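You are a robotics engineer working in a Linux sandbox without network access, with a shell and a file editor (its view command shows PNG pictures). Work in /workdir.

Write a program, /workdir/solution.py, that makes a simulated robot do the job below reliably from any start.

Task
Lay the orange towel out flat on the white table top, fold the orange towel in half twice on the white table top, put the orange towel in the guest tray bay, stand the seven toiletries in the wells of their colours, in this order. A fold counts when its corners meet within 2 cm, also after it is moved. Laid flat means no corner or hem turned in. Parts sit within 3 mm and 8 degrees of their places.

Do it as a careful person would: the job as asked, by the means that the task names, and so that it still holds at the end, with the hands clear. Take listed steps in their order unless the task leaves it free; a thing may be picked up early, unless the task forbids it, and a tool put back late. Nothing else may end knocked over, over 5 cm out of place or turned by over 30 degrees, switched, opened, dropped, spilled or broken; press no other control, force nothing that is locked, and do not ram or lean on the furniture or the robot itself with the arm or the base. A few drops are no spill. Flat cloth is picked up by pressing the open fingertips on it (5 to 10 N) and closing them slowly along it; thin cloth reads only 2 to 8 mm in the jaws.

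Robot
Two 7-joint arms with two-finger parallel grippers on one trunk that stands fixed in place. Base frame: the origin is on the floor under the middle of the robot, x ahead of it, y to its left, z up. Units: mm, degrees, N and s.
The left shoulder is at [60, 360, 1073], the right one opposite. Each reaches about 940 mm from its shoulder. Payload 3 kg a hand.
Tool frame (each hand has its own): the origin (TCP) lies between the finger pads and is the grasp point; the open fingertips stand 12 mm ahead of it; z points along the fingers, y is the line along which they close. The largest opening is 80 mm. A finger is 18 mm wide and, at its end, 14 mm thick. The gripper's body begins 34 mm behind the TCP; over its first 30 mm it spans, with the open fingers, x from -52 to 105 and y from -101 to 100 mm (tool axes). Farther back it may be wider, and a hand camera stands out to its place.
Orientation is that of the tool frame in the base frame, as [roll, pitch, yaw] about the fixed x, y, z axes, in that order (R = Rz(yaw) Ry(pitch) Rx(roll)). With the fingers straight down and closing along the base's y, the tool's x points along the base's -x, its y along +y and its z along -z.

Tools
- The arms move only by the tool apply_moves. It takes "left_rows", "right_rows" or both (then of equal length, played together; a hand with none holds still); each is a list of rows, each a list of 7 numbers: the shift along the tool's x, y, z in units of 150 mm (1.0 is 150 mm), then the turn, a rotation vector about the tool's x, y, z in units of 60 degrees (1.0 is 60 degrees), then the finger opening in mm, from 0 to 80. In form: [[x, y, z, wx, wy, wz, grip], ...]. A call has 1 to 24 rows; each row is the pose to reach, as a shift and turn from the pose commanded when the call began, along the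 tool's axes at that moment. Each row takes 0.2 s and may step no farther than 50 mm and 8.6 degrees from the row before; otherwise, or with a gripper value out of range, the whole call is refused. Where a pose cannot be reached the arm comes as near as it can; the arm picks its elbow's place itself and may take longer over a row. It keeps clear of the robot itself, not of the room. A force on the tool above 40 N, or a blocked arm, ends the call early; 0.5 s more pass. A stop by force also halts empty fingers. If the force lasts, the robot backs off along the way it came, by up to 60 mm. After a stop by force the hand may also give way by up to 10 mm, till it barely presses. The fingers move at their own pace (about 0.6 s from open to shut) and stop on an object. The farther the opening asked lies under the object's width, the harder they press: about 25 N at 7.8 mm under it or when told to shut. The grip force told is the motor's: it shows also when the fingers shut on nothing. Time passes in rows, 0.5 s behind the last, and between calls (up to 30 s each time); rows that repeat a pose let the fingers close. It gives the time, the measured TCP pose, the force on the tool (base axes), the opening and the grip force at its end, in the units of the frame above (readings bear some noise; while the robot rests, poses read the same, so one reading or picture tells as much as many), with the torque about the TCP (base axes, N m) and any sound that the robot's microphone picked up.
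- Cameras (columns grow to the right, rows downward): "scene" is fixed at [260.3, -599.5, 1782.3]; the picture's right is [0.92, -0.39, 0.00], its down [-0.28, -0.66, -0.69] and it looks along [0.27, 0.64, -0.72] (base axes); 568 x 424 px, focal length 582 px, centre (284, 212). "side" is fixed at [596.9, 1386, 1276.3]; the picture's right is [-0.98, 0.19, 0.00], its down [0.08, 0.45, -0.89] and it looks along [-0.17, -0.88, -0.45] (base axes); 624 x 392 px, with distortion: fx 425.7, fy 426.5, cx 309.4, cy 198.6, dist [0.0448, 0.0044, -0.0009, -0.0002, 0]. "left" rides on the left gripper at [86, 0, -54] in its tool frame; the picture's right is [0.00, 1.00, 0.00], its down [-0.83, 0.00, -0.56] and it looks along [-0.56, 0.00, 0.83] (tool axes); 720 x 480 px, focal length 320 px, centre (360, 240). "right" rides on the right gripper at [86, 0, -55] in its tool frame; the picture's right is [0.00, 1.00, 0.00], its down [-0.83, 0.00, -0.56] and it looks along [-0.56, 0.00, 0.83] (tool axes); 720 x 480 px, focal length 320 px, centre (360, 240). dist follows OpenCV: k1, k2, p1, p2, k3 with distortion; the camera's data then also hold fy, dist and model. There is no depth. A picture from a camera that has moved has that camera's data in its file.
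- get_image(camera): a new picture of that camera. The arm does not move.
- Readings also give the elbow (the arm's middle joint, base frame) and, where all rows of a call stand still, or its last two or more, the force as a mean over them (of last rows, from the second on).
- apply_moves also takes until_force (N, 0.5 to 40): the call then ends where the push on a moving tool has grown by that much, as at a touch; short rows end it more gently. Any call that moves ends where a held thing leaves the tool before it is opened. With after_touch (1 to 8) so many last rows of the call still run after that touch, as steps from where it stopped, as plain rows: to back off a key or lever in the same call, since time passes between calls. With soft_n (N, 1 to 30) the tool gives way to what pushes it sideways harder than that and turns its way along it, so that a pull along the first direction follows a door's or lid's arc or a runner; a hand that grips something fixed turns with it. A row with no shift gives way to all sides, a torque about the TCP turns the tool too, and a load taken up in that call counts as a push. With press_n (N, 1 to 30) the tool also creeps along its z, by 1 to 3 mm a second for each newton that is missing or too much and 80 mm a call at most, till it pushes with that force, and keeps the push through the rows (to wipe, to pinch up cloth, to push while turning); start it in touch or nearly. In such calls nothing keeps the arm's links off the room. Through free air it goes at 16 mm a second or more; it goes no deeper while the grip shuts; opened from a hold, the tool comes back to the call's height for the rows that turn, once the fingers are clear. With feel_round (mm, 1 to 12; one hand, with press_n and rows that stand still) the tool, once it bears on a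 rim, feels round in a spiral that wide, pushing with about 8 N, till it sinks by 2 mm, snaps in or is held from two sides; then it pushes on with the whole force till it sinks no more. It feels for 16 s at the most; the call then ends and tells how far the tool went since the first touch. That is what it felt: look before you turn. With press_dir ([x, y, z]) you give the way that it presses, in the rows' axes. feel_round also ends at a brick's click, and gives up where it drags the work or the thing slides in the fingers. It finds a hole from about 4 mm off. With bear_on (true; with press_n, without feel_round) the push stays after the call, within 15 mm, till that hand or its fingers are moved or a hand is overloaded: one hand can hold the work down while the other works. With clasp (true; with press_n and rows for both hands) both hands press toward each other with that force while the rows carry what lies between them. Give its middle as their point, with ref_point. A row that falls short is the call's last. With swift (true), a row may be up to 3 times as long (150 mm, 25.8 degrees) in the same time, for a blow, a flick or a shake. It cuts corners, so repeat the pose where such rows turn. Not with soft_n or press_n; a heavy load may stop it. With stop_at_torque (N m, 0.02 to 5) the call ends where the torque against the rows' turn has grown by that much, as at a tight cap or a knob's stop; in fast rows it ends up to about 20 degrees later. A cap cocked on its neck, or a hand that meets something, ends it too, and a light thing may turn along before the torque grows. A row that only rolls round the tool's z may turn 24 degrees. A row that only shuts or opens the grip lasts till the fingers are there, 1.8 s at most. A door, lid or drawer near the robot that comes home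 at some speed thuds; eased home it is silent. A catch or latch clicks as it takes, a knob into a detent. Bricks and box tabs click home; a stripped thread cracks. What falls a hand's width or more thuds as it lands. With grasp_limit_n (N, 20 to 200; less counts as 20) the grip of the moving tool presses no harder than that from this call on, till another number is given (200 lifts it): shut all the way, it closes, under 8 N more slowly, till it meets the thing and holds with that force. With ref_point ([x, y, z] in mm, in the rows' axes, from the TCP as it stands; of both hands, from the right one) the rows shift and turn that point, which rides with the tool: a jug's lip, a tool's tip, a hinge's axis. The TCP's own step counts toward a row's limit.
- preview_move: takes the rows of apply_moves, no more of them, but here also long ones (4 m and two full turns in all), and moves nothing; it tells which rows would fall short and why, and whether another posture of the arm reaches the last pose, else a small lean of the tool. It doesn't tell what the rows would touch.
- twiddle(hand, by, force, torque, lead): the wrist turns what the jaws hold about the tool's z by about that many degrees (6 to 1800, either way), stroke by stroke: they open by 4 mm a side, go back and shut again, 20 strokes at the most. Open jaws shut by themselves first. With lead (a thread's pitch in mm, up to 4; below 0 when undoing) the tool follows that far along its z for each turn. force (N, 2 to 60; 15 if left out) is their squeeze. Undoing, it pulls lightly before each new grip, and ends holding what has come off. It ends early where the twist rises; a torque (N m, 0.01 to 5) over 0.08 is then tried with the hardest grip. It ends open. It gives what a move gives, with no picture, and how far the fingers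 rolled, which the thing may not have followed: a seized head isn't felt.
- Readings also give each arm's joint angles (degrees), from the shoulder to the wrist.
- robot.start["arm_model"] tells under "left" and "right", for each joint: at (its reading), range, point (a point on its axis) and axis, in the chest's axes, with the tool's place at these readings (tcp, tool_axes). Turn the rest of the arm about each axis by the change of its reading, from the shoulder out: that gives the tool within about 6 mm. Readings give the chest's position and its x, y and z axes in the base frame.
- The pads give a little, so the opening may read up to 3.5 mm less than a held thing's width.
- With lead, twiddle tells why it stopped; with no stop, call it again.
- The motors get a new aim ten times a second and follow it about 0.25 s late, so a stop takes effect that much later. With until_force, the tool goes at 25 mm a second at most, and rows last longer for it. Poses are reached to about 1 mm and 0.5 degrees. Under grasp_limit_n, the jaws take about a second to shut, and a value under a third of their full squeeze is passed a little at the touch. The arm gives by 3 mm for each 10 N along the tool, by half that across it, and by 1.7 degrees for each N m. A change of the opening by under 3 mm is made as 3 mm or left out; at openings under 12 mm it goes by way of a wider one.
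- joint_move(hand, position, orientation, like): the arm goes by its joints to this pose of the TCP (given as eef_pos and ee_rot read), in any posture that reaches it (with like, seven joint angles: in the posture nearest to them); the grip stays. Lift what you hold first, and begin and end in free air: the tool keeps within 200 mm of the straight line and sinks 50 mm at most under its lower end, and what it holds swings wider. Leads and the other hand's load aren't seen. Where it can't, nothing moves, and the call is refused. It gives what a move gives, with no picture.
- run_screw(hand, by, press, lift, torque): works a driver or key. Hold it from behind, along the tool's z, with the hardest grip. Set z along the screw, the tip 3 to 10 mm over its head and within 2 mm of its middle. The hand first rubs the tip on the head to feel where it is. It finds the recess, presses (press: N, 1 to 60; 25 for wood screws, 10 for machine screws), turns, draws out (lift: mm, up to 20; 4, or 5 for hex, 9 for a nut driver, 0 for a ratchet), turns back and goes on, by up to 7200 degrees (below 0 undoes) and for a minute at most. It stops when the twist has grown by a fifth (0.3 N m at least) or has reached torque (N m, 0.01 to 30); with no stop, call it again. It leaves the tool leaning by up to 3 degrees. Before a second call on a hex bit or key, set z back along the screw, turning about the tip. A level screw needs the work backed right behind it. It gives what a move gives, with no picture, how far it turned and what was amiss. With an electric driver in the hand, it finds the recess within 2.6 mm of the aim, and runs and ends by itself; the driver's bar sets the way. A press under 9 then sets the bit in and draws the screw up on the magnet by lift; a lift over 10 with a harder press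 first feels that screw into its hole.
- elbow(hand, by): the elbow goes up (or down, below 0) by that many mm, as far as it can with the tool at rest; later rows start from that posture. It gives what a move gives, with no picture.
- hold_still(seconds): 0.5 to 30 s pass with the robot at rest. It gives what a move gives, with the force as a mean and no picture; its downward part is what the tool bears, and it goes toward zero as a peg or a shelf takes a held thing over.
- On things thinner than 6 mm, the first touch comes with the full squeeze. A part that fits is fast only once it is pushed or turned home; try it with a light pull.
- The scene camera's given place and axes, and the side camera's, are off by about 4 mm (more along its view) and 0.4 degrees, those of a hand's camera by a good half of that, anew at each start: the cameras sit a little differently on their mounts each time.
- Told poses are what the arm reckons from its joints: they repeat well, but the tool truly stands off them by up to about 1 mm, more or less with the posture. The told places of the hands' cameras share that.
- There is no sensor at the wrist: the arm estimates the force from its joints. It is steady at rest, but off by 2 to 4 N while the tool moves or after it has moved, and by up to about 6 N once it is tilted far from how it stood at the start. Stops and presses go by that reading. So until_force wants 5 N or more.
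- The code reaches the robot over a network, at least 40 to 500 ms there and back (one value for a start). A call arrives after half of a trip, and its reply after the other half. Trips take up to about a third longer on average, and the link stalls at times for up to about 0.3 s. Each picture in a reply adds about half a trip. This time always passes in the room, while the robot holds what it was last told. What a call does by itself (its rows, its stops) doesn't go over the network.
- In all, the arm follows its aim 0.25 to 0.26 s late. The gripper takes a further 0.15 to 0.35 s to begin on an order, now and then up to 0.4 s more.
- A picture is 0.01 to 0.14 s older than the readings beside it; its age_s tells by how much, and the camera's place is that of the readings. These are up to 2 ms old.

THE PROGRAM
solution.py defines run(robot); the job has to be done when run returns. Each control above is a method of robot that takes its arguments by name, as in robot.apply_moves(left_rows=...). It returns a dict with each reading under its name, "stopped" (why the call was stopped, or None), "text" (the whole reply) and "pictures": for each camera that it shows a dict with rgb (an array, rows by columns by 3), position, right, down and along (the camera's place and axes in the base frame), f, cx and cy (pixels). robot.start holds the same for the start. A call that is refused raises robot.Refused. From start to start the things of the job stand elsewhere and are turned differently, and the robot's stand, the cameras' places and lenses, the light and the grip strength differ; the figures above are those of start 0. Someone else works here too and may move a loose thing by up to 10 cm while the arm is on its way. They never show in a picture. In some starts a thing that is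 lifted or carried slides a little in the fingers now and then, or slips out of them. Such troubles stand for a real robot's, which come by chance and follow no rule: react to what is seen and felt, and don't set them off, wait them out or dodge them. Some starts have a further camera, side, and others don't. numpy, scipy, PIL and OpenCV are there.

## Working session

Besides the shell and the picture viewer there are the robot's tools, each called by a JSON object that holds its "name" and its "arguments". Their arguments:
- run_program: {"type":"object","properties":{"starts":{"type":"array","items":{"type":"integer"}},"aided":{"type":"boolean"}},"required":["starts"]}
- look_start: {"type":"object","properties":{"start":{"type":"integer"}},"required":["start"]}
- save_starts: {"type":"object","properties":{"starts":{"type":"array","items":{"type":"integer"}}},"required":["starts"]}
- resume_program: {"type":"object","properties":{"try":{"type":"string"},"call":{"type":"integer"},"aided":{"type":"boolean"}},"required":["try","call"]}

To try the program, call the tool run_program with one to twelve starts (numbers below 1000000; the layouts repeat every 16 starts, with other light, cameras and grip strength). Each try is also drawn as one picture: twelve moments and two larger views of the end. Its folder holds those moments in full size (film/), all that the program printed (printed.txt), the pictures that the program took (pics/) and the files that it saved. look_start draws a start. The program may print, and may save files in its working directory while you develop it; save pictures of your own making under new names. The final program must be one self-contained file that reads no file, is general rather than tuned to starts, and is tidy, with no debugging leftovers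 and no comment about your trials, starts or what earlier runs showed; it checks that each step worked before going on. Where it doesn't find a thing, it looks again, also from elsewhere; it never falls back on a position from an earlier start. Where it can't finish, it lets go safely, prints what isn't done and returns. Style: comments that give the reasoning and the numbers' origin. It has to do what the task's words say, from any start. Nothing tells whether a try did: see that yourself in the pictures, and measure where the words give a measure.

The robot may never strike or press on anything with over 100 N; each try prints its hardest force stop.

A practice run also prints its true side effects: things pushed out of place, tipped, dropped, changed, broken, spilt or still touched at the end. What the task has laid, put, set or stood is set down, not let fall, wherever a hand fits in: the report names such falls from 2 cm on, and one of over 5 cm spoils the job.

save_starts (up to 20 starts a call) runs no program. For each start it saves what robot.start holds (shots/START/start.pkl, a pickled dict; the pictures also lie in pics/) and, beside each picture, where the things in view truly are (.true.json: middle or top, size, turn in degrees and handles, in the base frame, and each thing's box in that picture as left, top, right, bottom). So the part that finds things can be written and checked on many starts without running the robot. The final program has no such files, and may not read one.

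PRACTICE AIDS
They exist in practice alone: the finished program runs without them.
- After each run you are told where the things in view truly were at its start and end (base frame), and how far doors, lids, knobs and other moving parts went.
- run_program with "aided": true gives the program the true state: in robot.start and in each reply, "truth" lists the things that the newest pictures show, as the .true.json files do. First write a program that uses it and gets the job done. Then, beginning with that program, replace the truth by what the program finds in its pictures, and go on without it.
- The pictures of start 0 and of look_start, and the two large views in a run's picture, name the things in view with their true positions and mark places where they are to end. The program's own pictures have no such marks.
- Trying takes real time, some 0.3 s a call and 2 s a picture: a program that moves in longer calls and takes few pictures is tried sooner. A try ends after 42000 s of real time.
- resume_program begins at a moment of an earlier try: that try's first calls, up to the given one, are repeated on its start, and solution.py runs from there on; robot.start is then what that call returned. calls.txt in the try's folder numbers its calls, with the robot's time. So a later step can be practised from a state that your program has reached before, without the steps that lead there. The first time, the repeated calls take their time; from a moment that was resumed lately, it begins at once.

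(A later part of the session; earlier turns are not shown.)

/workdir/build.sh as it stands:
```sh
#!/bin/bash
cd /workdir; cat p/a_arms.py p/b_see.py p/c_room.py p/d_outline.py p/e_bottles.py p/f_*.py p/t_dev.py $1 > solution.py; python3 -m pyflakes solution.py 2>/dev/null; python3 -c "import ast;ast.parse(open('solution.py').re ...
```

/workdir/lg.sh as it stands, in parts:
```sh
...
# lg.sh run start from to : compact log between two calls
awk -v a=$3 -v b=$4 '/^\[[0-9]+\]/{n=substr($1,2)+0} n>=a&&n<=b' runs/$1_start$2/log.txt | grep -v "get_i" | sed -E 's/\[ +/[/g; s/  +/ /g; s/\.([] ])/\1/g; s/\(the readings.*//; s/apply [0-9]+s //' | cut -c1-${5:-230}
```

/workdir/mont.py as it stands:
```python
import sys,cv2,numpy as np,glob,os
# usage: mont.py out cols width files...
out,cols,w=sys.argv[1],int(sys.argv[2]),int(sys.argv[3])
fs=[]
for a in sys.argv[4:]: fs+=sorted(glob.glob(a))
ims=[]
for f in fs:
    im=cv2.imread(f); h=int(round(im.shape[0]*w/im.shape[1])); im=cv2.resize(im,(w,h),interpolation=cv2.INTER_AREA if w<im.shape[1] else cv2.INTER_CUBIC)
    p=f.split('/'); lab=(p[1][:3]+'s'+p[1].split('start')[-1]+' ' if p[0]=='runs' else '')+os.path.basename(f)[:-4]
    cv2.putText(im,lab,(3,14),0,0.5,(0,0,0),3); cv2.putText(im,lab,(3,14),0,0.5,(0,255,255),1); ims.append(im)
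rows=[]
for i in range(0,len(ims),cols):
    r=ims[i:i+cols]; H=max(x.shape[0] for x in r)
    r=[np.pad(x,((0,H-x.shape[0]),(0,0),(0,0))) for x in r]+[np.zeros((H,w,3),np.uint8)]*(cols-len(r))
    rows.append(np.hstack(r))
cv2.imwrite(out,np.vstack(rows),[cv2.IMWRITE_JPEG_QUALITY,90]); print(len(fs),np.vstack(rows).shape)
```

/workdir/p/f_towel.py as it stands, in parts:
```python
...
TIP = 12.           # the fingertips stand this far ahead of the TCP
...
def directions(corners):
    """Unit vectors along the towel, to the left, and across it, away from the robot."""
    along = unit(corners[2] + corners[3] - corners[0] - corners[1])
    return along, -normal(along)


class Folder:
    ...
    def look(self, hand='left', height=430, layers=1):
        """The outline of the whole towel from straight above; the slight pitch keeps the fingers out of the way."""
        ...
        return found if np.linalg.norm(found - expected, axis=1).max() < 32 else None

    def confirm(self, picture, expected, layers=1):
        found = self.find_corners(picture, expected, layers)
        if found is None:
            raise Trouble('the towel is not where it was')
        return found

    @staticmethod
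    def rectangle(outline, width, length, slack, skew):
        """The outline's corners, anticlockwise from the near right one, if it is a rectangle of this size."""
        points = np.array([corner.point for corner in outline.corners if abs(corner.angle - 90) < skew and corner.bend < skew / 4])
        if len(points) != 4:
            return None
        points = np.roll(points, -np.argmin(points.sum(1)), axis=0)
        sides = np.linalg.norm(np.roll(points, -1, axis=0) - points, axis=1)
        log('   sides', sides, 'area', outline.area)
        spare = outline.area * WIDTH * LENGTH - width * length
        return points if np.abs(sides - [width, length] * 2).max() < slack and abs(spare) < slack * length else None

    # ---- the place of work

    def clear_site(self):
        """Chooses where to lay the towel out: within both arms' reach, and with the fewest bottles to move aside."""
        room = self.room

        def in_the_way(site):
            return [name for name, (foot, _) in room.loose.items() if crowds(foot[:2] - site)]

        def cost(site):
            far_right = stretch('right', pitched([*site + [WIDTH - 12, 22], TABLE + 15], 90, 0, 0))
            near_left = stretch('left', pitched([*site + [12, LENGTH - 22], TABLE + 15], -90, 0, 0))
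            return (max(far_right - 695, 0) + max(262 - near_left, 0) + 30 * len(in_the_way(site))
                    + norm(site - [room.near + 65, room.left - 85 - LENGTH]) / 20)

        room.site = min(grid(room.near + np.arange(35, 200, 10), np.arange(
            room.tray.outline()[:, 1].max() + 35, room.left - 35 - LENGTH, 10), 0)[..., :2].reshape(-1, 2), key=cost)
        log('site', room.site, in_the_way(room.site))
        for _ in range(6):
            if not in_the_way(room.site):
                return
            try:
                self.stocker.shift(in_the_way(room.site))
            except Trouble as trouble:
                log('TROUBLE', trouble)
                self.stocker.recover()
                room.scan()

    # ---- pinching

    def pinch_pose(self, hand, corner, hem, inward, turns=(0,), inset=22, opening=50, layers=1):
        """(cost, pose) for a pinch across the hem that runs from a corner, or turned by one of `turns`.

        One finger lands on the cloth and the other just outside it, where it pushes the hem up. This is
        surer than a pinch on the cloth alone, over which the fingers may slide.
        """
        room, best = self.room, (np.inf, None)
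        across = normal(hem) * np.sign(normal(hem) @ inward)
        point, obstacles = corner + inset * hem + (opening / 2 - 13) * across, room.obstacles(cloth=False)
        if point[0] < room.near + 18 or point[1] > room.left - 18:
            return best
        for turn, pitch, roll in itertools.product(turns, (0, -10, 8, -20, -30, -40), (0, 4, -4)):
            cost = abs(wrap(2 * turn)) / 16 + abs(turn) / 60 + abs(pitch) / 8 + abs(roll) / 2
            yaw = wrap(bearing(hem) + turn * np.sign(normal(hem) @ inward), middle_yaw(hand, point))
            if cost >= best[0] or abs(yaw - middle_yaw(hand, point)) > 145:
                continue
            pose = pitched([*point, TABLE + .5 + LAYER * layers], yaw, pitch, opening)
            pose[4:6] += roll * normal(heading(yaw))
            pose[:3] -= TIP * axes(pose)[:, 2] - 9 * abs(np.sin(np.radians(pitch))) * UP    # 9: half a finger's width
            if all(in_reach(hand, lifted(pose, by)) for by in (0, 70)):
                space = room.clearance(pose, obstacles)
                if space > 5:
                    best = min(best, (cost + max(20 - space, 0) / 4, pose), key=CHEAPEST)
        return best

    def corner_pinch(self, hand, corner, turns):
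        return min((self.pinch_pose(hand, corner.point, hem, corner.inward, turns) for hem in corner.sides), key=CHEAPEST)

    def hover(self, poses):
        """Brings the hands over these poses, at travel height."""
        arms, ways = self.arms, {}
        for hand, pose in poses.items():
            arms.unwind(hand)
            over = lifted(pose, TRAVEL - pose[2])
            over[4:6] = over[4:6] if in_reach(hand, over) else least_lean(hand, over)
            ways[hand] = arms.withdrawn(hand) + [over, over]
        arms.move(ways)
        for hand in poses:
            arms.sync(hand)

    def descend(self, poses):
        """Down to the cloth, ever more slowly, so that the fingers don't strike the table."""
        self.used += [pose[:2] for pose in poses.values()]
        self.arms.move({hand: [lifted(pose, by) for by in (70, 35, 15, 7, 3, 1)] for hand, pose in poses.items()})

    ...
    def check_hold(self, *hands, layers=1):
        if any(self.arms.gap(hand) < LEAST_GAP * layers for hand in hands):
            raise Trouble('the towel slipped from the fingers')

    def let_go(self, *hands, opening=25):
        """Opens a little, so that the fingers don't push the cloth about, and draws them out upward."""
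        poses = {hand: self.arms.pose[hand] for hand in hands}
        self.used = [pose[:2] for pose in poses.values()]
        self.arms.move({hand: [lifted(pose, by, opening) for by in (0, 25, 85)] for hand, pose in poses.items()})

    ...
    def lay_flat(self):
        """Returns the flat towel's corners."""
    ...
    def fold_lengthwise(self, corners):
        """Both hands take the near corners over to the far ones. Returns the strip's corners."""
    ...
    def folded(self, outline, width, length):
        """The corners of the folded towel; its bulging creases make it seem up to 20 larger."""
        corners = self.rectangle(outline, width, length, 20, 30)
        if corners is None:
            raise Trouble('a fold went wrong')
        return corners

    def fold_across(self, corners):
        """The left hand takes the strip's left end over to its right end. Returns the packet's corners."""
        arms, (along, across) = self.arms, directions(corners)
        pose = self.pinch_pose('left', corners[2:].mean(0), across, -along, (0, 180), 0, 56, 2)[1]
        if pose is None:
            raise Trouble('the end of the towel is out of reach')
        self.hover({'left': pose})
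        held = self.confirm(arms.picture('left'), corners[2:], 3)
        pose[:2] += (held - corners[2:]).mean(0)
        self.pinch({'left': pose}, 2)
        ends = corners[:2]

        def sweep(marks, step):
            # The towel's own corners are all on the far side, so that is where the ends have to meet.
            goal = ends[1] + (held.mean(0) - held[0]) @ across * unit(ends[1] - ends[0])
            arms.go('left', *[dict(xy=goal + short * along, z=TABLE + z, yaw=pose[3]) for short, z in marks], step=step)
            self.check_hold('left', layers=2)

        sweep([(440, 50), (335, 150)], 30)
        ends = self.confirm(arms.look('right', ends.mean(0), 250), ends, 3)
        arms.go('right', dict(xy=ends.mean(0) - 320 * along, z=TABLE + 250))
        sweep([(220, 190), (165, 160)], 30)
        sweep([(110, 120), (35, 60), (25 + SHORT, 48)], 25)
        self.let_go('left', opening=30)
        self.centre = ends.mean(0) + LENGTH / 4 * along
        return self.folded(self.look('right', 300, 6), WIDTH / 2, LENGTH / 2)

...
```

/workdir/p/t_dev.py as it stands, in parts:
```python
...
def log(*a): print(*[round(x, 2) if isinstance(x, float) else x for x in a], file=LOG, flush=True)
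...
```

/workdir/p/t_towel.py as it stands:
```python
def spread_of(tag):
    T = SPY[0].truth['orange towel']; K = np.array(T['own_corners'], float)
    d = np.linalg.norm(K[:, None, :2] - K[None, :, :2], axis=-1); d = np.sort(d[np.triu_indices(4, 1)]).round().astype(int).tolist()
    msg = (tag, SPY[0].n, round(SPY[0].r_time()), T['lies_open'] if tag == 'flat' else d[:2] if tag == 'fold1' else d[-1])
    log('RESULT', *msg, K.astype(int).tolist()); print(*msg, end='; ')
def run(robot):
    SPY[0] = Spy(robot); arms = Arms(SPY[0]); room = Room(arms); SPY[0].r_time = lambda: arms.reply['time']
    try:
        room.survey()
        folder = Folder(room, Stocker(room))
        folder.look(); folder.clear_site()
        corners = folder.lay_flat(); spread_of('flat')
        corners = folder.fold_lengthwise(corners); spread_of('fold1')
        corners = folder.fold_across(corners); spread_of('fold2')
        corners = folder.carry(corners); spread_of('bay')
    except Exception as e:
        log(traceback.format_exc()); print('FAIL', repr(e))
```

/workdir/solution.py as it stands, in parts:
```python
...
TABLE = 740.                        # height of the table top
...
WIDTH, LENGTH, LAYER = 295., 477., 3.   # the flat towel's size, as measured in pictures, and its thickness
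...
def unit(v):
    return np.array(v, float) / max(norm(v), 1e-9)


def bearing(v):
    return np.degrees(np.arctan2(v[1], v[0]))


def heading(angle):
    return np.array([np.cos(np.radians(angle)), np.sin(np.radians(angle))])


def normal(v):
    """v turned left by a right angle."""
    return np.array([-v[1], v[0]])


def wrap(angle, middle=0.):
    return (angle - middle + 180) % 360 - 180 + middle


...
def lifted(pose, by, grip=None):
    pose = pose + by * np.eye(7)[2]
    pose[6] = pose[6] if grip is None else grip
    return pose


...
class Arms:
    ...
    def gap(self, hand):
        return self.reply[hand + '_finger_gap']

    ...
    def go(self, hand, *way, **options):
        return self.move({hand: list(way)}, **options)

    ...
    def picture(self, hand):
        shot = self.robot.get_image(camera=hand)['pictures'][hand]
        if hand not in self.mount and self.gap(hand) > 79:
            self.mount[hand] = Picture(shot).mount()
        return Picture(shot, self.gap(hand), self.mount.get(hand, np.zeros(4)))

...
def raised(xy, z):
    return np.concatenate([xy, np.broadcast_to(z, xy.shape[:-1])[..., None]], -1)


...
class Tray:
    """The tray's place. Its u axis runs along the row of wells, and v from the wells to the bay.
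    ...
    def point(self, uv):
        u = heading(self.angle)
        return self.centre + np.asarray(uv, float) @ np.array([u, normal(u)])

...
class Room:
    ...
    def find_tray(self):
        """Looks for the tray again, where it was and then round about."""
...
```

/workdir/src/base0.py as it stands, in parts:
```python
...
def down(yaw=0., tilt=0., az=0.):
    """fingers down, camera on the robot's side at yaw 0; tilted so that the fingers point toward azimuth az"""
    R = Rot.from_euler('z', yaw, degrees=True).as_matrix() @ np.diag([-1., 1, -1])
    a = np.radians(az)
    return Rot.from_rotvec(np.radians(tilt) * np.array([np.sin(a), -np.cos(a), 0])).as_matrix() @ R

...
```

```bash
cd /workdir; for s in 54 58 55 52 50 63; do echo == $s; awk '/RESULT fold1/{f=1} f' runs/035_start$s/log.txt | grep -vE "get_i|outline|File|Trace|\^\^" | sed -E 's/\[ +/[/g; s/  +/ /g; s/\.([] ])/\1/g; s/\(the readings.*//; s/apply [0-9]+s //; s/gap ([0-9.]+) \[[^]]*\]/gap \1/' | awk '/RESULT fold2/{print; exit} {print}' | cut -c1-150 | head -26; done
```

```text
== 54
RESULT fold1 65 167 [3, 5] [[678, 12, 743], [681, 13, 755], [680, 484, 756], [679, 489, 743]]
[66] t=169.9 L [609.4 469.2 890.1] [180 -0 180] F [0.2 0.6 -1.9] gap 55.8 
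 corner [[682.5 481 ]
 [536.6 487 ]] [[4.2 3.6]
 [-2.4 -3.5]]
[68] t=172.6 L [611.2 469.4 759.9] [-180 0 180] F [0.6 2.5 -0.7] gap 55.6 
 TRUTH [[678, 12, 743], [681, 13, 755], [680, 483, 755], [679, 488, 743]] 0.51 759.0
[69] t=173.8 {'press_n': 7} L [611.5 469.5 757.3] [-179 0 180] F [-1.5 3.2 7.7] gap 55.6 
[70] t=176.8 {'press_n': 7} L [612.9 468.5 757.8] [-180 0 180] F [0.5 2.2 7.5] gap 8.1 
 TRUTH [[678, 28, 743], [679, 30, 756], [673, 494, 771], [668, 503, 743]] 0.5 771.0
[71] t=178.9 L [604.5 338.8 886 ] [180 0 180] F [1.6 1 -2.2] gap 7.3 
 TRUTH [[678, 28, 743], [679, 30, 756], [669, 358, 892], [654, 377, 874]] 0.36 892.0
[72] t=183.6 R [632.3 -12 896.4] [-180 -29 -180] F [1.4 -2 1.3] gap 80.0 
 TRUTH [[678, 28, 743], [679, 30, 756], [670, 357, 891], [657, 376, 873]] 0.36 893.0
 TRUTH [[678, 28, 743], [679, 30, 756], [670, 357, 890], [656, 376, 872]] 0.36 892.0
 corner [[532.6 -1.4]
 [680.6 7.8]] [[-0.8 27.9]
 [1.3 20.3]]
[74] t=186.2 R [603.9 -294.1 989.6] [180 0 180] F [1.4 0.2 -1.4] gap 80.0 
 TRUTH [[678, 28, 743], [679, 30, 756], [670, 357, 890], [657, 376, 872]] 0.36 892.0
[75] t=188.3 L [606 192.2 895.6] [180 -0 180] F [0.2 0.5 -1.2] gap 7.3 
 TRUTH [[678, 28, 743], [679, 30, 756], [671, 211, 901], [655, 231, 886]] 0.27 902.0
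[76] t=190.6 L [604.1 53.2 782.3] [180 -0 180] F [1 2.2 -1 ] gap 7.3 
 TRUTH [[678, 23, 743], [680, 24, 753], [669, 65, 791], [662, 84, 777]] 0.25 797.0
[77] t=196.9 L [604.1 53.3 867.5] [180 -0 180] F [1.1 -0.2 -1.2] gap 30.3 
 TRUTH [[678, 23, 743], [681, 24, 750], [672, 9, 756], [670, 17, 767]] 0.27 786.0
== 58
RESULT fold1 81 202 [4, 9] [[703, 15, 754], [699, 16, 743], [696, 489, 743], [705, 490, 752]]
[82] t=205.0 L [630.3 476.5 889 ] [-180 -0 180] F [-0.5 -1.3 1.6] gap 56.3 
 corner [[704.9 489.5]
 [555.6 494.2]] [[2.9 0.4]
 [0.3 -8.1]]
[84] t=207.5 L [632 473.2 760.2] [-180 0 180] F [-1.3 1.7 3.8] gap 56.3 
[85] t=208.8 {'press_n': 7} L [632 473 759.1] [180 0 180] F [-2.2 -0.3 6.7] gap 56.3 
[86] t=212.2 {'press_n': 7} L [632.9 472.3 759.5] [180 -0 180] F [2.1 -0.6 7.2] gap 4.5 
 TRUTH [[703, 42, 754], [700, 39, 743], [697, 513, 744], [687, 510, 750]] 0.49 769.0
[87] t=214.3 L [626.6 347.8 888.7] [-180 -0 180] F [-1.5 -0.8 1.1] gap 4.2 
 TRUTH [[703, 42, 754], [700, 39, 743], [711, 359, 747], [691, 370, 873]] 0.39 897.0
 corners = folder.fold_across(corners); spread_of('fold2')
 sweep([(440, 50), (335, 150)], 30)
 self.check_hold('left', layers=2)
 raise Trouble('the towel slipped from the fingers')
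<run_path>.Trouble: the towel slipped from the fingers

== 55
RESULT fold1 77 203 [10, 11] [[647, 117, 754], [636, 116, 743], [638, 588, 743], [647, 592, 752]]
[78] t=206.6 L [573 580.7 888.5] [-180 -0 180] F [-0.9 2.6 0 ] gap 56.0 
 corner [[647 593.2]
 [497.6 596.9]] [[2.3 0.3]
 [1.6 -8.2]]
[80] t=209.5 L [574.9 575.9 760.1] [-180 -0 180] F [-0.8 1.5 0.6] gap 56.0 
[81] t=210.9 {'press_n': 7} L [575 576.1 757.9] [-180 0 180] F [-1.9 -1.1 5.3] gap 56.3 
[82] t=218.8 {'press_n': 7} L [576 575.4 758.8] [-180 0 180] F [-1 -0.9 7.4] gap 7.7 
 TRUTH [[648, 137, 754], [637, 134, 743], [616, 601, 755], [631, 608, 763]] 0.48 766.0
[83] t=220.9 L [570.7 448.5 885.6] [180 0 -180] F [-0.9 0.7 -0.6] gap 6.1 
 TRUTH [[648, 137, 754], [637, 134, 743], [610, 475, 883], [625, 482, 891]] 0.36 893.0
[84] t=226.1 R [591.5 83.6 898.9] [-180 -27 180] F [0.9 -0.1 -0.6] gap 80.0 
 TRUTH [[648, 137, 754], [637, 134, 743], [611, 475, 883], [626, 482, 891]] 0.36 893.0
 TRUTH [[648, 137, 754], [637, 134, 743], [611, 475, 882], [626, 482, 891]] 0.36 893.0
 corner [[496 110.5]
 [647.2 116.9]] [[2.5 23.6]
 [4.2 22.2]]
[86] t=229.5 R [575.1 -182.9 990.3] [180 0 180] F [2.9 1 0.4] gap 80.0 
 TRUTH [[648, 137, 754], [637, 134, 743], [611, 475, 883], [626, 482, 891]] 0.36 893.0
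[87] t=231.7 L [575 302.2 894.8] [180 0 -180] F [-0.2 3.7 -0.7] gap 6.1 
 TRUTH [[648, 137, 754], [637, 134, 743], [616, 328, 894], [631, 334, 904]] 0.28 906.0
[88] t=234.0 L [574.9 161.9 781.7] [180 0 180] F [-0.2 1 -0.1] gap 6.4 
 TRUTH [[648, 135, 754], [637, 132, 743], [618, 184, 788], [632, 186, 802]] 0.26 810.0
[89] t=240.6 L [574.7 161.4 867.4] [180 0 180] F [-0.2 -0.1 -0.6] gap 30.4 
 TRUTH [[648, 136, 747], [637, 132, 743], [632, 131, 767], [642, 108, 745]] 0.27 784.0
[90] t=244.5 L [337.8 679.4 1016.7] [180 0 -180] F [-1.5 1.2 0.6] gap 80.0 
== 52
RESULT fold1 144 367 [5, 8] [[610, 61, 756], [605, 59, 743], [598, 532, 743], [605, 535, 752]]
[145] t=368.1 L [583.2 295.3 1030.2] [-180 -27 -180] F [2 -0.7 -0.4] gap 79.9 
[146] t=368.8 L [583.2 295.3 1030.2] [-180 -27 -180] F [2 -0.7 -0.4] gap 79.9 
[147] joint 2s t=372.0 {'hand': 'left', 'position': [486.7107756361741, 306.91597268504694, 1000.0], 'orientation': [180, 0, 180], 'like': [-7.0913248
[148] t=374.5 L [531.1 519.3 889.2] [180 -0 -180] F [1.8 0.3 -0.8] gap 56.1 
 corner [[603.3 534.4]
 [456.5 534.9]] [[2.5 0.5]
 [0.7 -8.3]]
[150] t=376.8 L [533.1 515 760.6] [180 0 -179] F [1.9 -1 2.4] gap 56.1 
[151] t=377.9 {'press_n': 7} L [532.9 515.3 758.4] [-180 0 -179] F [0 -1.8 5.9] gap 56.1 
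[152] t=380.7 {'press_n': 7} L [532.8 515.8 758.2] [-180 0 -179] F [1.8 -0.8 7.2] gap 7.6 
 TRUTH [[610, 82, 756], [605, 77, 744], [586, 548, 745], [591, 550, 751]] 0.5 766.0
[153] t=382.6 L [531.3 387.9 886.6] [180 -0 -180] F [1.4 0.1 -1.4] gap 7.3 
 TRUTH [[610, 82, 755], [605, 77, 744], [589, 414, 871], [594, 417, 878]] 0.37 897.0
[154] t=387.4 R [574.5 53.5 893.2] [-180 -34 180] F [0 -0.1 -0.9] gap 79.9 
 corner [[461 48.9]
 [609.5 58.5]] [[-0.1 27.8]
 [2.7 21.9]]
[156] t=390.5 R [540.6 -242.4 989.6] [180 0 180] F [0.4 0.5 -0.2] gap 79.9 
 TRUTH [[610, 82, 755], [605, 77, 744], [590, 414, 871], [594, 417, 878]] 0.37 896.0
[157] t=392.4 L [536.1 242.2 895.3] [180 -0 -180] F [1.3 -0.8 -0.4] gap 7.3 
 TRUTH [[610, 82, 755], [605, 77, 744], [594, 268, 880], [599, 272, 888]] 0.29 906.0
[158] t=394.6 L [536.2 102.6 782.3] [180 -0 -180] F [0.7 1.6 0 ] gap 7.3 
 TRUTH [[611, 81, 753], [605, 76, 744], [597, 125, 770], [602, 127, 778]] 0.25 793.0
[159] t=400.8 L [537.1 102.6 867.8] [180 -0 -180] F [1.9 -1 -0.8] gap 30.4 
 TRUTH [[612, 80, 748], [605, 75, 743], [601, 62, 763], [606, 47, 743]] 0.27 782.0
== 50
RESULT fold1 84 227 [5, 9] [[575, 113, 755], [570, 113, 743], [567, 588, 743], [576, 586, 753]]
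[85] t=229.5 L [501.7 577.4 890.9] [180 -0 180] F [-0.3 -0.9 2.7] gap 56.0 
 corner [[575.1 587.8]
 [428 594.3]] [[5.6 -0.3]
 [1.1 -9.2]]
[87] t=231.9 L [505.3 570.6 759.9] [-180 0 -180] F [0.3 -0.3 5 ] gap 56.0 
 TRUTH [[575, 113, 755], [570, 113, 743], [567, 588, 743], [575, 586, 753]] 0.51 760.0
[88] t=233.1 {'press_n': 7} L [505.3 570.6 759.4] [-180 0 -180] F [0.2 0.4 6.2] gap 56.0 
[89] t=236.9 {'press_n': 7} L [505.4 570.2 759.2] [180 0 -180] F [-0.1 -1.6 7.9] gap 4.3 
 TRUTH [[575, 139, 755], [572, 137, 743], [567, 611, 744], [559, 608, 750]] 0.5 767.0
[90] t=239.0 L [500.6 445.8 889 ] [180 -0 180] F [0.4 1.2 -0.2] gap 4.3 
 TRUTH [[575, 139, 755], [572, 137, 743], [584, 467, 747], [563, 470, 876]] 0.4 897.0
 corners = folder.fold_across(corners); spread_of('fold2')
 sweep([(440, 50), (335, 150)], 30)
 self.check_hold('left', layers=2)
 raise Trouble('the towel slipped from the fingers')
<run_path>.Trouble: the towel slipped from the fingers

== 63
RESULT fold1 103 246 [5, 6] [[610, 133, 755], [606, 137, 743], [605, 610, 743], [610, 608, 759]]
[104] t=248.9 L [537.6 599 890.3] [-180 0 180] F [-0.1 -1.1 1.8] gap 56.0 
 corner [[612 611 ]
 [463.1 616.1]] [[7.8 -2.9]
 [1.5 -7.9]]
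[106] t=251.2 L [542.5 592.8 759.9] [-180 -0 -180] F [0.4 1.3 4.1] gap 56.0 
 TRUTH [[611, 133, 755], [606, 137, 743], [605, 610, 743], [610, 608, 758]] 0.5 760.0
[107] t=252.3 {'press_n': 7} L [542.5 592.9 758.7] [-180 -0 -180] F [0.3 1 5.2] gap 56.0 
 TRUTH [[611, 133, 755], [606, 137, 743], [604, 610, 743], [610, 608, 758]] 0.5 760.0
[108] t=254.7 {'press_n': 7} L [542.7 592.4 759.4] [-180 0 -180] F [0.2 -2.2 7.5] gap 5.9 
 TRUTH [[611, 157, 755], [608, 156, 743], [584, 629, 743], [593, 629, 751]] 0.48 764.0
[109] t=256.6 L [533.8 465.5 887.4] [180 0 180] F [0.5 0.6 0.3] gap 5.3 
 TRUTH [[611, 157, 755], [608, 156, 743], [539, 590, 743], [585, 500, 873]] 0.41 889.0
[110] t=261.7 R [564.9 109.3 897 ] [180 -30 -180] F [-1 0 -2.1] gap 77.8 
 TRUTH [[611, 157, 755], [608, 156, 743], [540, 592, 743], [586, 500, 873]] 0.41 888.0
 TRUTH [[611, 157, 755], [608, 156, 743], [540, 592, 743], [585, 500, 873]] 0.41 888.0
 corner [[462 130.4]
 [611.8 132 ]] [[-0.9 24.4]
 [-1.5 23.7]]
[112] t=263.9 R [536 -165.4 990.3] [180 0 -180] F [0 -0.5 -0.6] gap 77.8 
 TRUTH [[611, 157, 755], [608, 156, 743], [540, 592, 743], [585, 500, 872]] 0.41 888.0
[113] t=265.9 L [532.7 320.5 897.4] [180 0 180] F [0.5 0.4 0.7] gap 5.3 
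 TRUTH [[611, 157, 755], [608, 156, 743], [493, 448, 749], [584, 354, 883]] 0.31 898.0
[114] t=268.0 L [531.6 180.6 783.9] [180 0 180] F [0.5 0.2 2.2] gap 5.3 
 TRUTH [[611, 156, 753], [608, 156, 743], [505, 375, 769], [585, 213, 771]] 0.26 792.0
[115] t=269.9 L [531.9 180.7 870 ] [180 0 180] F [0.5 -1.7 1.5] gap 30.2 
```

```bash
cd /workdir; cat > lf.sh <<'E'
#!/bin/bash
# lf.sh rundir from-pattern [to-pattern] : compact log without joints
awk -v a="$2" -v b="${3:-NEVER}" '$0~a{f=1} f{print} f&&$0~b{exit}' runs/$1/log.txt | grep -vE "get_i|outline|File|Trace|\^\^" | sed -E 's/\[ +/[/g; s/  +/ /g; s/\.([] ])/\1/g; s/\(the readings.*//; s/apply [0-9]+s //; s/gap ([0-9.]+) \[[^]]*\]/gap \1/g; s/t=[0-9.]+ //' | uniq | cut -c1-${4:-170}
E
chmod +x lf.sh; for s in 54 52; do echo == $s; ./lf.sh 035_start$s "RESULT fold2"; done; ls runs/035_start54/pics | tail -14; ls runs/035_start54/o_*
```

```text
== 54
RESULT fold2 80 205 17 [[678, 23, 743], [681, 24, 750], [672, 9, 756], [670, 17, 767]]
[81] R [490.8 -350.4 1138.8] [180 -22 180] F [2.3 -0.8 -0.3] gap 80.0 
[83] R [600.4 29.7 888.5] [172 -0 179] F [1.6 -0.2 -0.7] gap 71.0 
 corner [[530.7 12.5]
 [674.5 10.6]] [[1.9 0.5]
 [6 3.2]]
[85] R [607.1 31.8 762.2] [172 0 179] F [0.8 -1.3 1.8] gap 71.0 
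 TRUTH [[677, 23, 743], [679, 24, 750], [671, 10, 755], [669, 18, 767]] 0.27 785.0
[86] R [608 54.5 760.3] [166 0 179] F [2 -4.5 6 ] gap 21.8 
 TRUTH [[669, 20, 743], [671, 21, 753], [653, 13, 756], [663, 38, 796]] 0.24 796.0
[87] R [608.4 58.6 763.5] [166 0 179] F [1.2 -0.1 9.4] gap 12.7 
 TRUTH [[664, 24, 745], [666, 24, 757], [650, 19, 767], [664, 54, 803]] 0.24 803.0
 TRUTH [[664, 24, 744], [666, 24, 756], [650, 19, 766], [664, 54, 803]] 0.24 803.0
[89] R [610 145.2 999.6] [180 0 179] F [0.2 -1 -2.2] gap 11.6 
 TRUTH [[665, 106, 990], [670, 111, 1002], [652, 109, 1013], [671, 150, 1033]] 0.08 1035.0
 TRUTH [[664, 106, 990], [670, 112, 1002], [652, 110, 1013], [671, 154, 1033]] 0.07 1035.0
[91] R [432.8 -289.2 1008.5] [180 -0 -90] F [1 0.4 -2 ] gap 10.7 
 TRUTH [[472, -237, 999], [464, -231, 1013], [466, -247, 1023], [426, -230, 1042]] 0.07 1042.0
[92] R [433.6 -317.5 1009 ] [-180 0 -90] F [-0.4 0.7 -2.6] gap 10.7 
 TRUTH [[471, -264, 999], [463, -259, 1013], [467, -275, 1023], [425, -259, 1043]] 0.07 1043.0
 TRUTH [[474, -268, 1001], [465, -260, 1015], [467, -276, 1024], [424, -259, 1042]] 0.06 1042.0
[94] R [599.8 -316.3 777.7] [167 0 -90] F [-2.8 -1.8 1.7] gap 10.7 
 TRUTH [[622, -262, 749], [628, -257, 768], [638, -279, 782], [607, -261, 814]] 0.22 814.0
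 TRUTH [[622, -262, 749], [628, -257, 767], [638, -279, 782], [607, -262, 814]] 0.22 814.0
[96] R [626.5 -316.5 773.7] [172 0 -90] F [-0.4 -0.1 0.8] gap 67.6 
 TRUTH [[619, -249, 749], [625, -247, 756], [642, -258, 755], [639, -259, 772]] 0.25 792.0
[97] R [626.5 -317.1 859 ] [172 0 -90] F [-0.2 0.2 -0.5] gap 67.6 
 TRUTH [[619, -249, 749], [625, -247, 756], [642, -258, 754], [639, -259, 771]] 0.25 792.0
[98] R [585.6 -317.7 952.5] [180 -26 180] F [2.4 -1.6 0 ] gap 79.6 
 sides [220 145.7 239.8 153.6] area 0.25
RESULT bay 99 244 25 [[619, -249, 749], [625, -247, 756], [642, -258, 754], [639, -259, 771]]
== 52
RESULT fold2 162 408 34 [[612, 80, 748], [605, 75, 743], [602, 62, 763], [606, 47, 743]]
[163] R [439 -297.9 1137.2] [180 -22 180] F [1.3 -0.2 -1.7] gap 79.9 
[165] R [532.6 71.3 889.7] [172 -0 179] F [0 -0.2 -0.2] gap 70.0 
 corner [[465.3 55.6]
 [601.5 51 ]] [[3.3 1 ]
 [-5.5 -3.5]]
[167] R [532.5 70.1 762.4] [172 0 179] F [0.6 -0.3 2.1] gap 70.0 
 TRUTH [[612, 80, 748], [605, 75, 743], [601, 62, 764], [606, 47, 743]] 0.27 780.0
[168] R [534.7 93.2 762.3] [166 0 178] F [0.1 -1.8 2.7] gap 21.8 row 15 (right hand): the held thing left the tool
 TRUTH [[609, 79, 747], [601, 76, 743], [600, 67, 776], [590, 49, 743]] 0.25 782.0
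[169] R [534.7 93 760.3] [167 0 179] F [2.4 -0.8 8.3] gap 22.1 
 TRUTH [[609, 79, 747], [601, 77, 743], [599, 67, 775], [591, 48, 743]] 0.25 780.0
[170] R [534.4 96.1 762.3] [167 0 179] F [2.4 1.8 9.8] gap 13.5 
 TRUTH [[607, 80, 755], [598, 77, 745], [592, 72, 784], [587, 53, 748]] 0.25 788.0
 TRUTH [[607, 80, 754], [598, 77, 745], [592, 72, 784], [587, 52, 749]] 0.25 788.0
[172] R [535.1 185.3 998.2] [180 0 179] F [0.6 0.2 -0.5] gap 10.6 
 TRUTH [[612, 186, 979], [610, 183, 974], [604, 186, 1015], [594, 150, 979]] 0.08 1026.0
 TRUTH [[612, 186, 980], [610, 182, 975], [603, 184, 1014], [594, 150, 980]] 0.08 1026.0
[174] R [382.5 -238.4 1009.3] [180 -0 -90] F [0.5 0.7 -1.7] gap 9.9 
 TRUTH [[380, -164, 983], [380, -157, 861], [378, -171, 1023], [419, -180, 993]] 0.09 1035.0
[175] R [382.5 -266.3 1009.8] [180 -0 -90] F [1.1 0.8 -0.9] gap 9.9 
 TRUTH [[380, -192, 984], [385, -183, 863], [373, -199, 1024], [419, -208, 992]] 0.09 1035.0
 TRUTH [[381, -192, 983], [386, -185, 861], [374, -199, 1023], [420, -208, 992]] 0.09 1035.0
[177] R [548.7 -266 777.1] [167 -0 -90] F [-1.2 0.5 -0.2] gap 9.9 
 TRUTH [[534, -191, 749], [420, -187, 749], [562, -202, 788], [584, -217, 749]] 0.24 796.0
[179] R [575.1 -266 774.5] [172 0 -90] F [1.4 0.1 -0.6] gap 68.0 
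 TRUTH [[537, -191, 749], [420, -187, 749], [574, -196, 773], [588, -212, 749]] 0.25 787.0
[180] R [575.6 -266 859 ] [172 0 -90] F [0.8 0.4 -1.5] gap 68.0 
[181] R [535.1 -265.8 953.3] [-180 -26 180] F [0.4 -0.1 -1 ] gap 79.9 
 sides [251.1 113.6 232 159.5] area 0.25
 corners = folder.carry(corners); spread_of('bay')
 return self.folded(self.look('right', 300, 8), LENGTH / 2, WIDTH / 2)
 raise Trouble('a fold went wrong')
<run_path>.Trouble: a fold went wrong

109_right.json
109_right.png
111_right.json
111_right.png
116_right.json
116_right.png
118_right.json
118_right.png
121_right.json
121_right.png
124_right.json
124_right.png
128_right.json
128_right.png
runs/035_start54/o_014.jpg
runs/035_start54/o_016.jpg
runs/035_start54/o_025.jpg
runs/035_start54/o_036.jpg
runs/035_start54/o_049.jpg
runs/035_start54/o_051.jpg
runs/035_start54/o_052.jpg
runs/035_start54/o_059.jpg
runs/035_start54/o_060.jpg
runs/035_start54/o_065.jpg
runs/035_start54/o_067.jpg
runs/035_start54/o_073.jpg
runs/035_start54/o_080.jpg
runs/035_start54/o_084.jpg
runs/035_start54/o_099.jpg
```

```bash
cd /workdir; d=runs/035_start54/pics; ls $d | grep png | tail -11 | tr '\n' ' '; python3 mont.py v/m.jpg 3 640 $(ls $d/*.png | tail -9)
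```

```text
088_left.png 090_left.png 098_right.png 106_right.png 109_right.png 111_right.png 116_right.png 118_right.png 121_right.png 124_right.png 128_right.png 9 (1281, 1920, 3)
```

View /workdir/v/m.jpg

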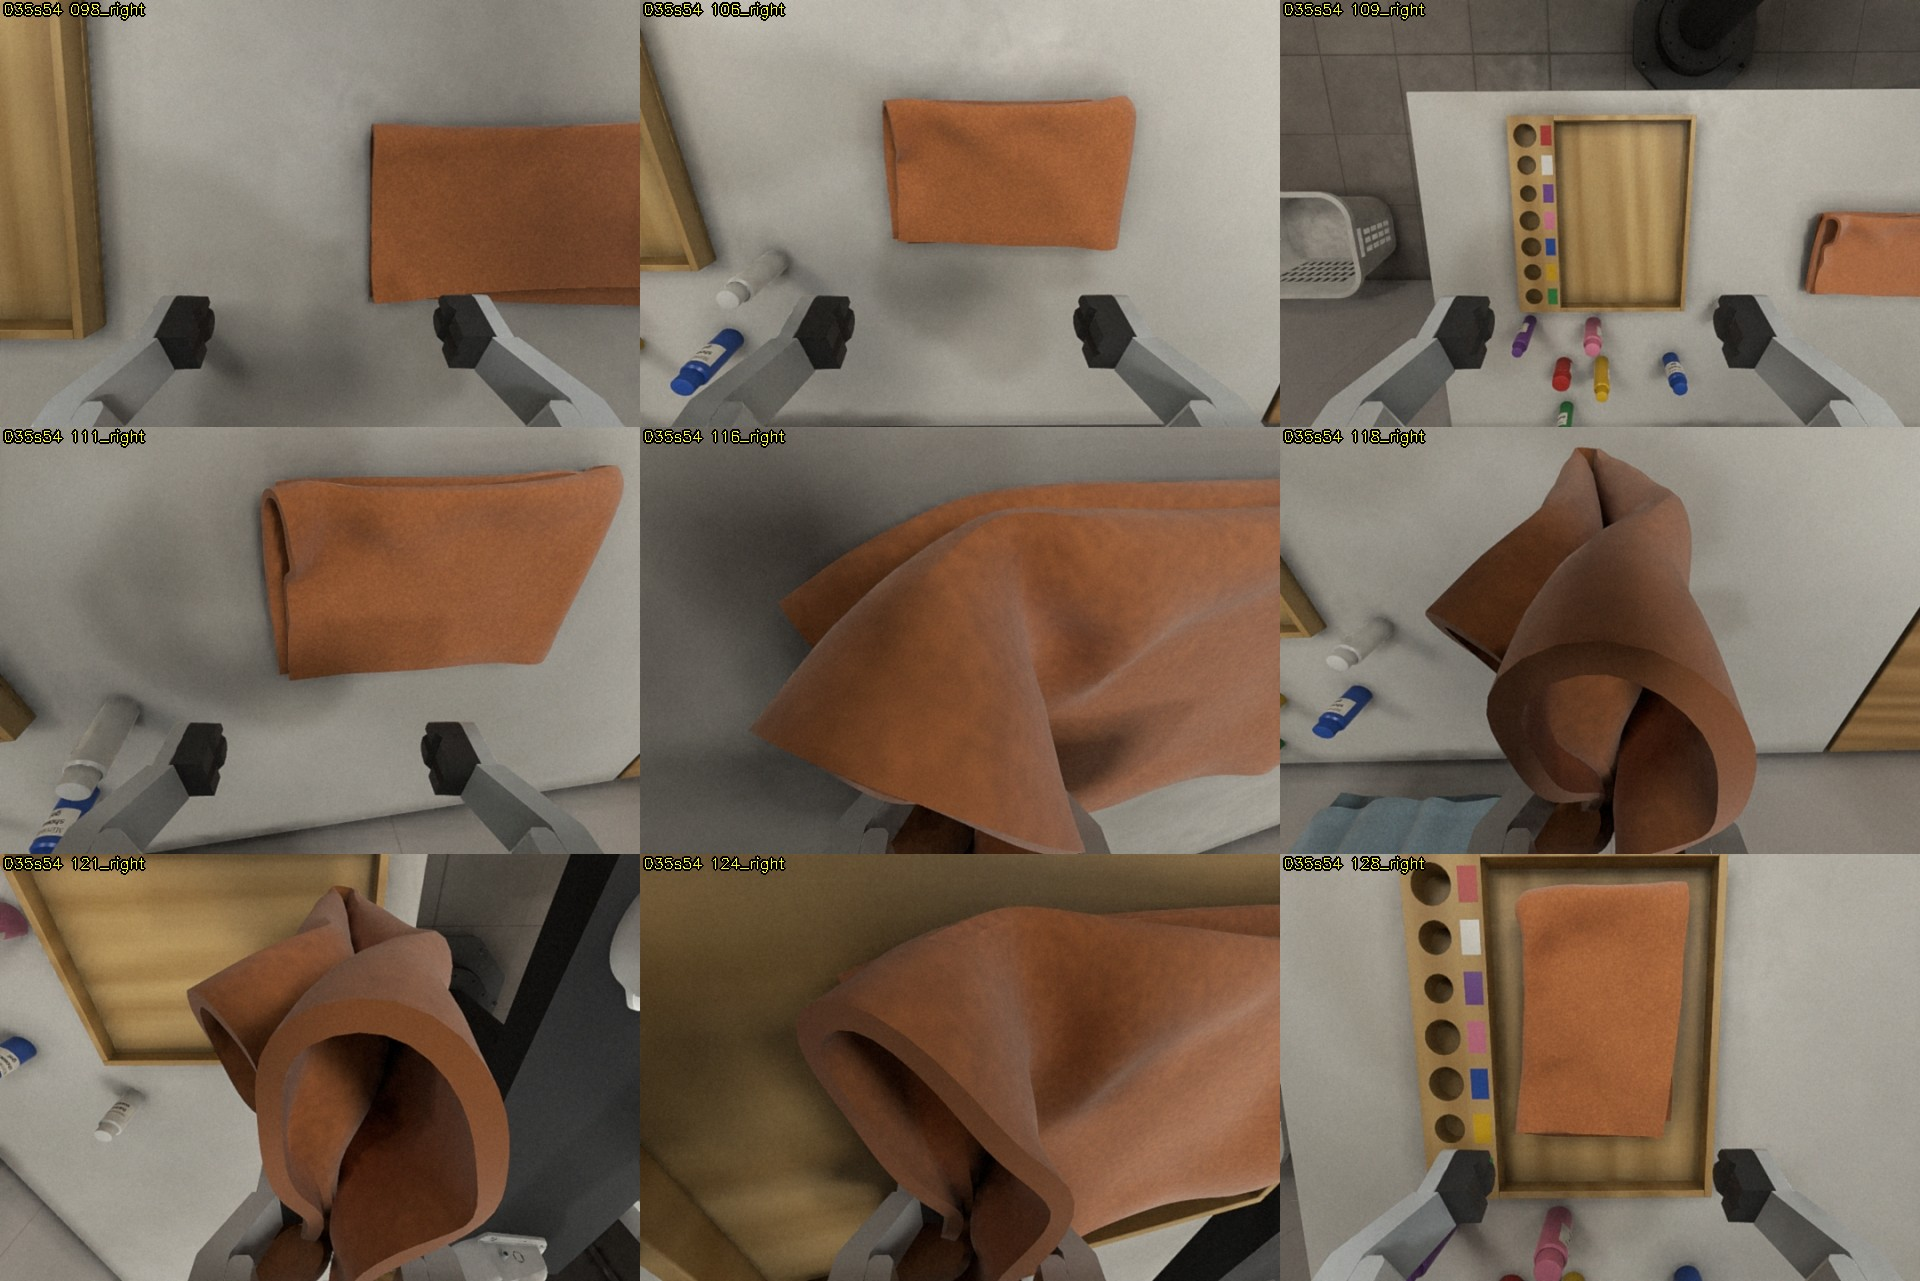

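```bash
cd /workdir; python3 - <<'E'
s=open('p/f_towel.py').read()
i=s.index("    def fold_across(")
s=s[:i]+'''    @staticmethod
    def astride(tip, inward, yaw, opening, step):
        """The pose that has one fingertip at `tip`, on the cloth, and the other one beside it and lower by `step`."""
        lean = np.degrees(np.arcsin(step / (max(opening, 36) + 14)))       # a fingertip is 14 thick
        c, s = heading(lean)
        return np.array([*(tip[:2] - (TIP * s + opening / 2 * c) * inward), tip[2] + TIP * c - opening / 2 * s, yaw,
                         *(lean * inward), opening])

    def scoop(self, hand, end, inward, offset, bite, layers):
        """Takes all the layers at an end of the folded towel, `offset` from its far corner, `bite` deep.

        The inner finger holds the cloth down and stays where it is, so that the layers are not rubbed apart.
        The outer one slides along the table and pushes the hems up.
        """
        arms, step, opening = self.arms, P['step%d' % layers], bite + 16

        def pose(opening):
            tip = raised(end[1] + offset * unit(end[0] - end[1]) + bite * inward, TABLE + step - 3)     # 3 for the push
            return self.astride(tip, inward, wrap(2 * bearing(normal(inward))) / 2, opening, step)

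        self.hover({hand: pose(opening)})
        end = self.confirm(arms.picture(hand), end, layers + 1)
        self.descend({hand: lifted(pose(opening), 6)})
        shut = lifted(pose(5 * layers), 0, 0)
        arms.go(hand, *[lifted(pose(opening), by) for by in (5, 3, 0)], *map(pose, np.arange(opening - 4, 5 * layers, -4)))
        arms.go(hand, shut, shut, shut)
        self.check_hold(hand, layers=layers)

    def set_down(self, hand, tip, inward, opening):
        """The reverse of scooping: one finger stays on the cloth while the other one lets the hems down."""
        arms, yaw = self.arms, self.arms.pose[hand][3]
        arms.go(hand, lifted(self.astride(tip, inward, yaw, arms.gap(hand), 11), 0, 0), step=20)
        arms.go(hand, *[self.astride(tip, inward, yaw, grip, 11) for grip in np.linspace(arms.gap(hand) + 8, opening, 6)])
        self.let_go(hand, opening=opening)

    def fold_across(self, corners):
        """The left hand takes the strip's left end over to its right end. Returns the packet's corners."""
        arms, (along, across) = self.arms, directions(corners)
        offset, bite = P['off2'], P['bite2']
        self.scoop('left', corners[[3, 2]], -along, offset, bite, 2)
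        start = arms.pose['left'][:2]
        arms.go('left', dict(xy=start - 15 * along, z=TABLE + 50), dict(xy=start - 105 * along, z=TABLE + 145), step=30)
        end = self.confirm(arms.look('right', corners[:2].mean(0), 250), corners[:2], 3)
        arms.go('right', dict(xy=end[0] - 320 * along, z=TABLE + 250))
        # The towel's own corners are all on the far side, so that is where the ends have to meet.
        goal = end[1] - offset * across + (bite + P['short']) * along
        arms.go('left', *[dict(xy=goal + short * along, z=TABLE + z) for short, z in ((185, 175), (75, 115), (8, 50))], step=30)
        self.check_hold('left', layers=2)
        self.set_down('left', raised(goal, TABLE + P['z2']), along, bite + 16)
        self.centre = end.mean(0) + LENGTH / 4 * along
        return self.folded(self.look('right', 300, 6), WIDTH / 2, LENGTH / 2)

    # ---- the bay

    def carry(self, corners):
        """Takes the packet by its open end, which keeps its corners together, and lays it in the bay."""
        arms, room, inward = self.arms, self.room, directions(corners)[0]
        offset, bite = P['off4'], P['bite4']
        room.find_tray()
        self.scoop('right', corners[:2], inward, offset, bite, 4)
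        here = arms.pose['right'][:2]
        arms.go('right', dict(xy=here + 10 * inward, z=TABLE + 60, lean=15 * inward),
                dict(xy=here + 50 * inward, z=TABLE + 140, lean=10 * inward), dict(xy=here + 90 * inward, z=TABLE + 260), step=30)
        out = heading(room.tray.angle) * np.sign(heading(room.tray.angle)[0])
        bay = room.tray.point(Tray.BAY) - 8 * out + (WIDTH / 4 - offset) * normal(out)
        # The way leads along the table's near side, where no bottles stand.
        arms.go('right', dict(xy=(bay[0] - 100, here[1]), z=TABLE + 270, yaw=bearing(out) + 90), dict(xy=bay - 100 * out), step=30)
        arms.go('right', *[dict(xy=bay + x * out, z=TABLE + z) for x, z in ((-135, 225), (-100, 185), (25, 70))], step=20)
        self.set_down('right', raised(bay + (112 - bite) * out, Tray.FLOOR + P['z4']), -out, bite + 14)
        self.centre = bay
        return self.folded(self.look('right', 300, 8), LENGTH / 2, WIDTH / 2)


SPAN = 437
P = dict(step2=5.5, step4=11.5, off2=60, bite2=42, short=3, z2=16, off4=64, bite4=54, z4=20)
'''
open('p/f_towel.py','w').write(s)
t=open('p/t_towel.py').read()
t2=t.replace("""        folder.look(); folder.clear_site()
        corners = folder.lay_flat(); spread_of('flat')
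        corners = folder.fold_lengthwise(corners); spread_of('fold1')
""","""        corners = folder.folded(folder.look(height=380, layers=4), WIDTH / 2, LENGTH); spread_of('fold1')
""")
open('p/t_fold2.py','w').write(t2)
E
./build.sh p/t_fold2.py; python3 -c "import ast;ast.parse(open('solution.py').read())"; for s in 54 58 55 50 63; do grep -c . runs/035_start$s/calls.txt; done; sed -n 60,68p runs/035_start54/calls.txt | cut -c1-100
```

```text
99
87
92
90
118
60 152.8 s get_image
61 155.2 s apply_moves
62 157.3 s apply_moves
63 162.8 s apply_moves
64 166.7 s apply_moves
65 166.9 s get_image
66 169.9 s apply_moves
67 170.1 s get_image
68 172.6 s apply_moves
```

{"name": "resume_program", "arguments": {"try": "035_start54", "call": 65, "aided": true}}

```text
start 54: the program ran to its end; ended at 279 s after 50 calls; force stops 0; side effects: none; picture: runs/036_start54/film.png
truly, at the start (base frame, mm): orange towel middle [567.0, 154.0, 758.0], its own corners [[503.0, 118.0, 743.0], [579.0, 35.0, 743.0], [664.0, 288.0, 744.0], [428.0, 244.0, 744.0]], 32% lying open; white table top top [665.0, -60.0, 740.0], turned -90.0 degrees; guest tray bay top [540.0, -318.0, 746.0], turned -90.0 degrees; green shampoo miniature middle [929.0, -421.0, 782.0], turned -34.0 degrees; yellow conditioner miniature middle [826.0, -351.0, 782.0], turned 142.0 degrees; blue shower gel miniature middle [820.0, -219.0, 777.0], turned -80.0 degrees; pink body lotion miniature middle [745.0, -366.0, 777.0], turned 168.0 degrees; purple bath foam miniature middle [738.0, -484.0, 785.0], turned -38.0 degrees; white hand wash miniature middle [706.0, -134.0, 779.0], turned -15.0 degrees; red face cream pot middle [831.0, -423.0, 765.0], turned 140.0 degrees; bamboo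 guest tray middle [540.0, -350.0, 753.0], turned -90.0 degrees; hand towel middle [932.0, -106.0, 965.0], its own corners [[937.0, -246.0, 828.0], [944.0, 34.0, 835.0], [924.0, 26.0, 853.0], [924.0, -244.0, 859.0]], 8% lying open
truly, at the end (base frame, mm): orange towel middle [522.0, -313.0, 759.0], its own corners [[652.0, -253.0, 749.0], [649.0, -245.0, 755.0], [631.0, -245.0, 764.0], [622.0, -251.0, 775.0]], 26% lying open; white table top top [665.0, -60.0, 740.0], turned -90.0 degrees; guest tray bay top [540.0, -318.0, 746.0], turned -90.0 degrees; green shampoo miniature middle [929.0, -421.0, 782.0], turned -34.0 degrees; yellow conditioner miniature middle [826.0, -351.0, 782.0], turned 142.0 degrees; blue shower gel miniature middle [820.0, -219.0, 777.0], turned -80.0 degrees; pink body lotion miniature middle [745.0, -366.0, 777.0], turned 168.0 degrees; purple bath foam miniature middle [738.0, -484.0, 785.0], turned -38.0 degrees; white hand wash miniature middle [706.0, -134.0, 779.0], turned -15.0 degrees; red face cream pot middle [831.0, -423.0, 765.0], turned 140.0 degrees; bamboo guest tray middle [540.0, -350.0, 753.0], turned -90.0 degrees; folded pyjama top middle [587.0, 693.0, 771.0], turned -89.0 degrees; folded pyjama top middle [590.0, 697.0, 750.0], turned -91.0 degrees; hand towel middle [932.0, -106.0, 965.0], its own corners [[937.0, -246.0, 828.0], [944.0, 34.0, 835.0], [924.0, 26.0, 853.0], [924.0, -244.0, 859.0]], 8% lying open
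fold1 19 203 [3, 5]; fold2 35 241 26; bay 50 279 30;
```

{"name": "resume_program", "arguments": {"try": "035_start58", "call": 81, "aided": true}}

```text
start 58: the program ran to its end; ended at 307 s after 48 calls; force stops 0; side effects: none; picture: runs/037_start58/film.png
truly, at the start (base frame, mm): orange towel middle [689.0, 71.0, 762.0], its own corners [[625.0, 48.0, 743.0], [682.0, -41.0, 744.0], [805.0, 195.0, 744.0], [581.0, 98.0, 763.0]], 27% lying open; white table top top [715.0, -60.0, 740.0], turned -90.0 degrees; guest tray bay top [590.0, -318.0, 746.0], turned -90.0 degrees; green shampoo miniature middle [793.0, -366.0, 782.0], turned -135.0 degrees; yellow conditioner miniature middle [883.0, -309.0, 782.0], turned 124.0 degrees; blue shower gel miniature middle [889.0, -125.0, 777.0], turned 74.0 degrees; pink body lotion miniature middle [838.0, -205.0, 777.0], turned -99.0 degrees; purple bath foam miniature middle [856.0, -439.0, 785.0], turned -33.0 degrees; white hand wash miniature middle [716.0, -174.0, 779.0], turned -153.0 degrees; red face cream pot middle [788.0, -57.0, 765.0], turned 176.0 degrees; bamboo guest tray middle [590.0, -350.0, 753.0], turned -90.0 degrees
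truly, at the end (base frame, mm): orange towel middle [567.0, -306.0, 759.0], its own corners [[688.0, -252.0, 749.0], [679.0, -265.0, 749.0], [670.0, -253.0, 783.0], [689.0, -252.0, 758.0]], 26% lying open; white table top top [715.0, -60.0, 740.0], turned -90.0 degrees; guest tray bay top [590.0, -318.0, 746.0], turned -90.0 degrees; green shampoo miniature middle [793.0, -366.0, 782.0], turned -135.0 degrees; yellow conditioner miniature middle [883.0, -309.0, 782.0], turned 124.0 degrees; blue shower gel miniature middle [889.0, -125.0, 777.0], turned 74.0 degrees; pink body lotion miniature middle [838.0, -205.0, 777.0], turned -99.0 degrees; purple bath foam miniature middle [856.0, -439.0, 785.0], turned -33.0 degrees; white hand wash miniature middle [716.0, -174.0, 779.0], turned -153.0 degrees; red face cream pot middle [788.0, -57.0, 765.0], turned 176.0 degrees; bamboo guest tray middle [590.0, -350.0, 753.0], turned -90.0 degrees; folded pyjama top middle [637.0, 693.0, 771.0], turned -89.0 degrees; folded pyjama top middle [640.0, 698.0, 750.0], turned -91.0 degrees; hand towel middle [982.0, -105.0, 965.0], its own corners [[987.0, -246.0, 828.0], [994.0, 35.0, 835.0], [974.0, 27.0, 853.0], [974.0, -244.0, 859.0]], 8% lying open
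fold1 16 232 [4, 9]; fold2 32 269 21; FAIL Trouble('a fold went wrong')
```

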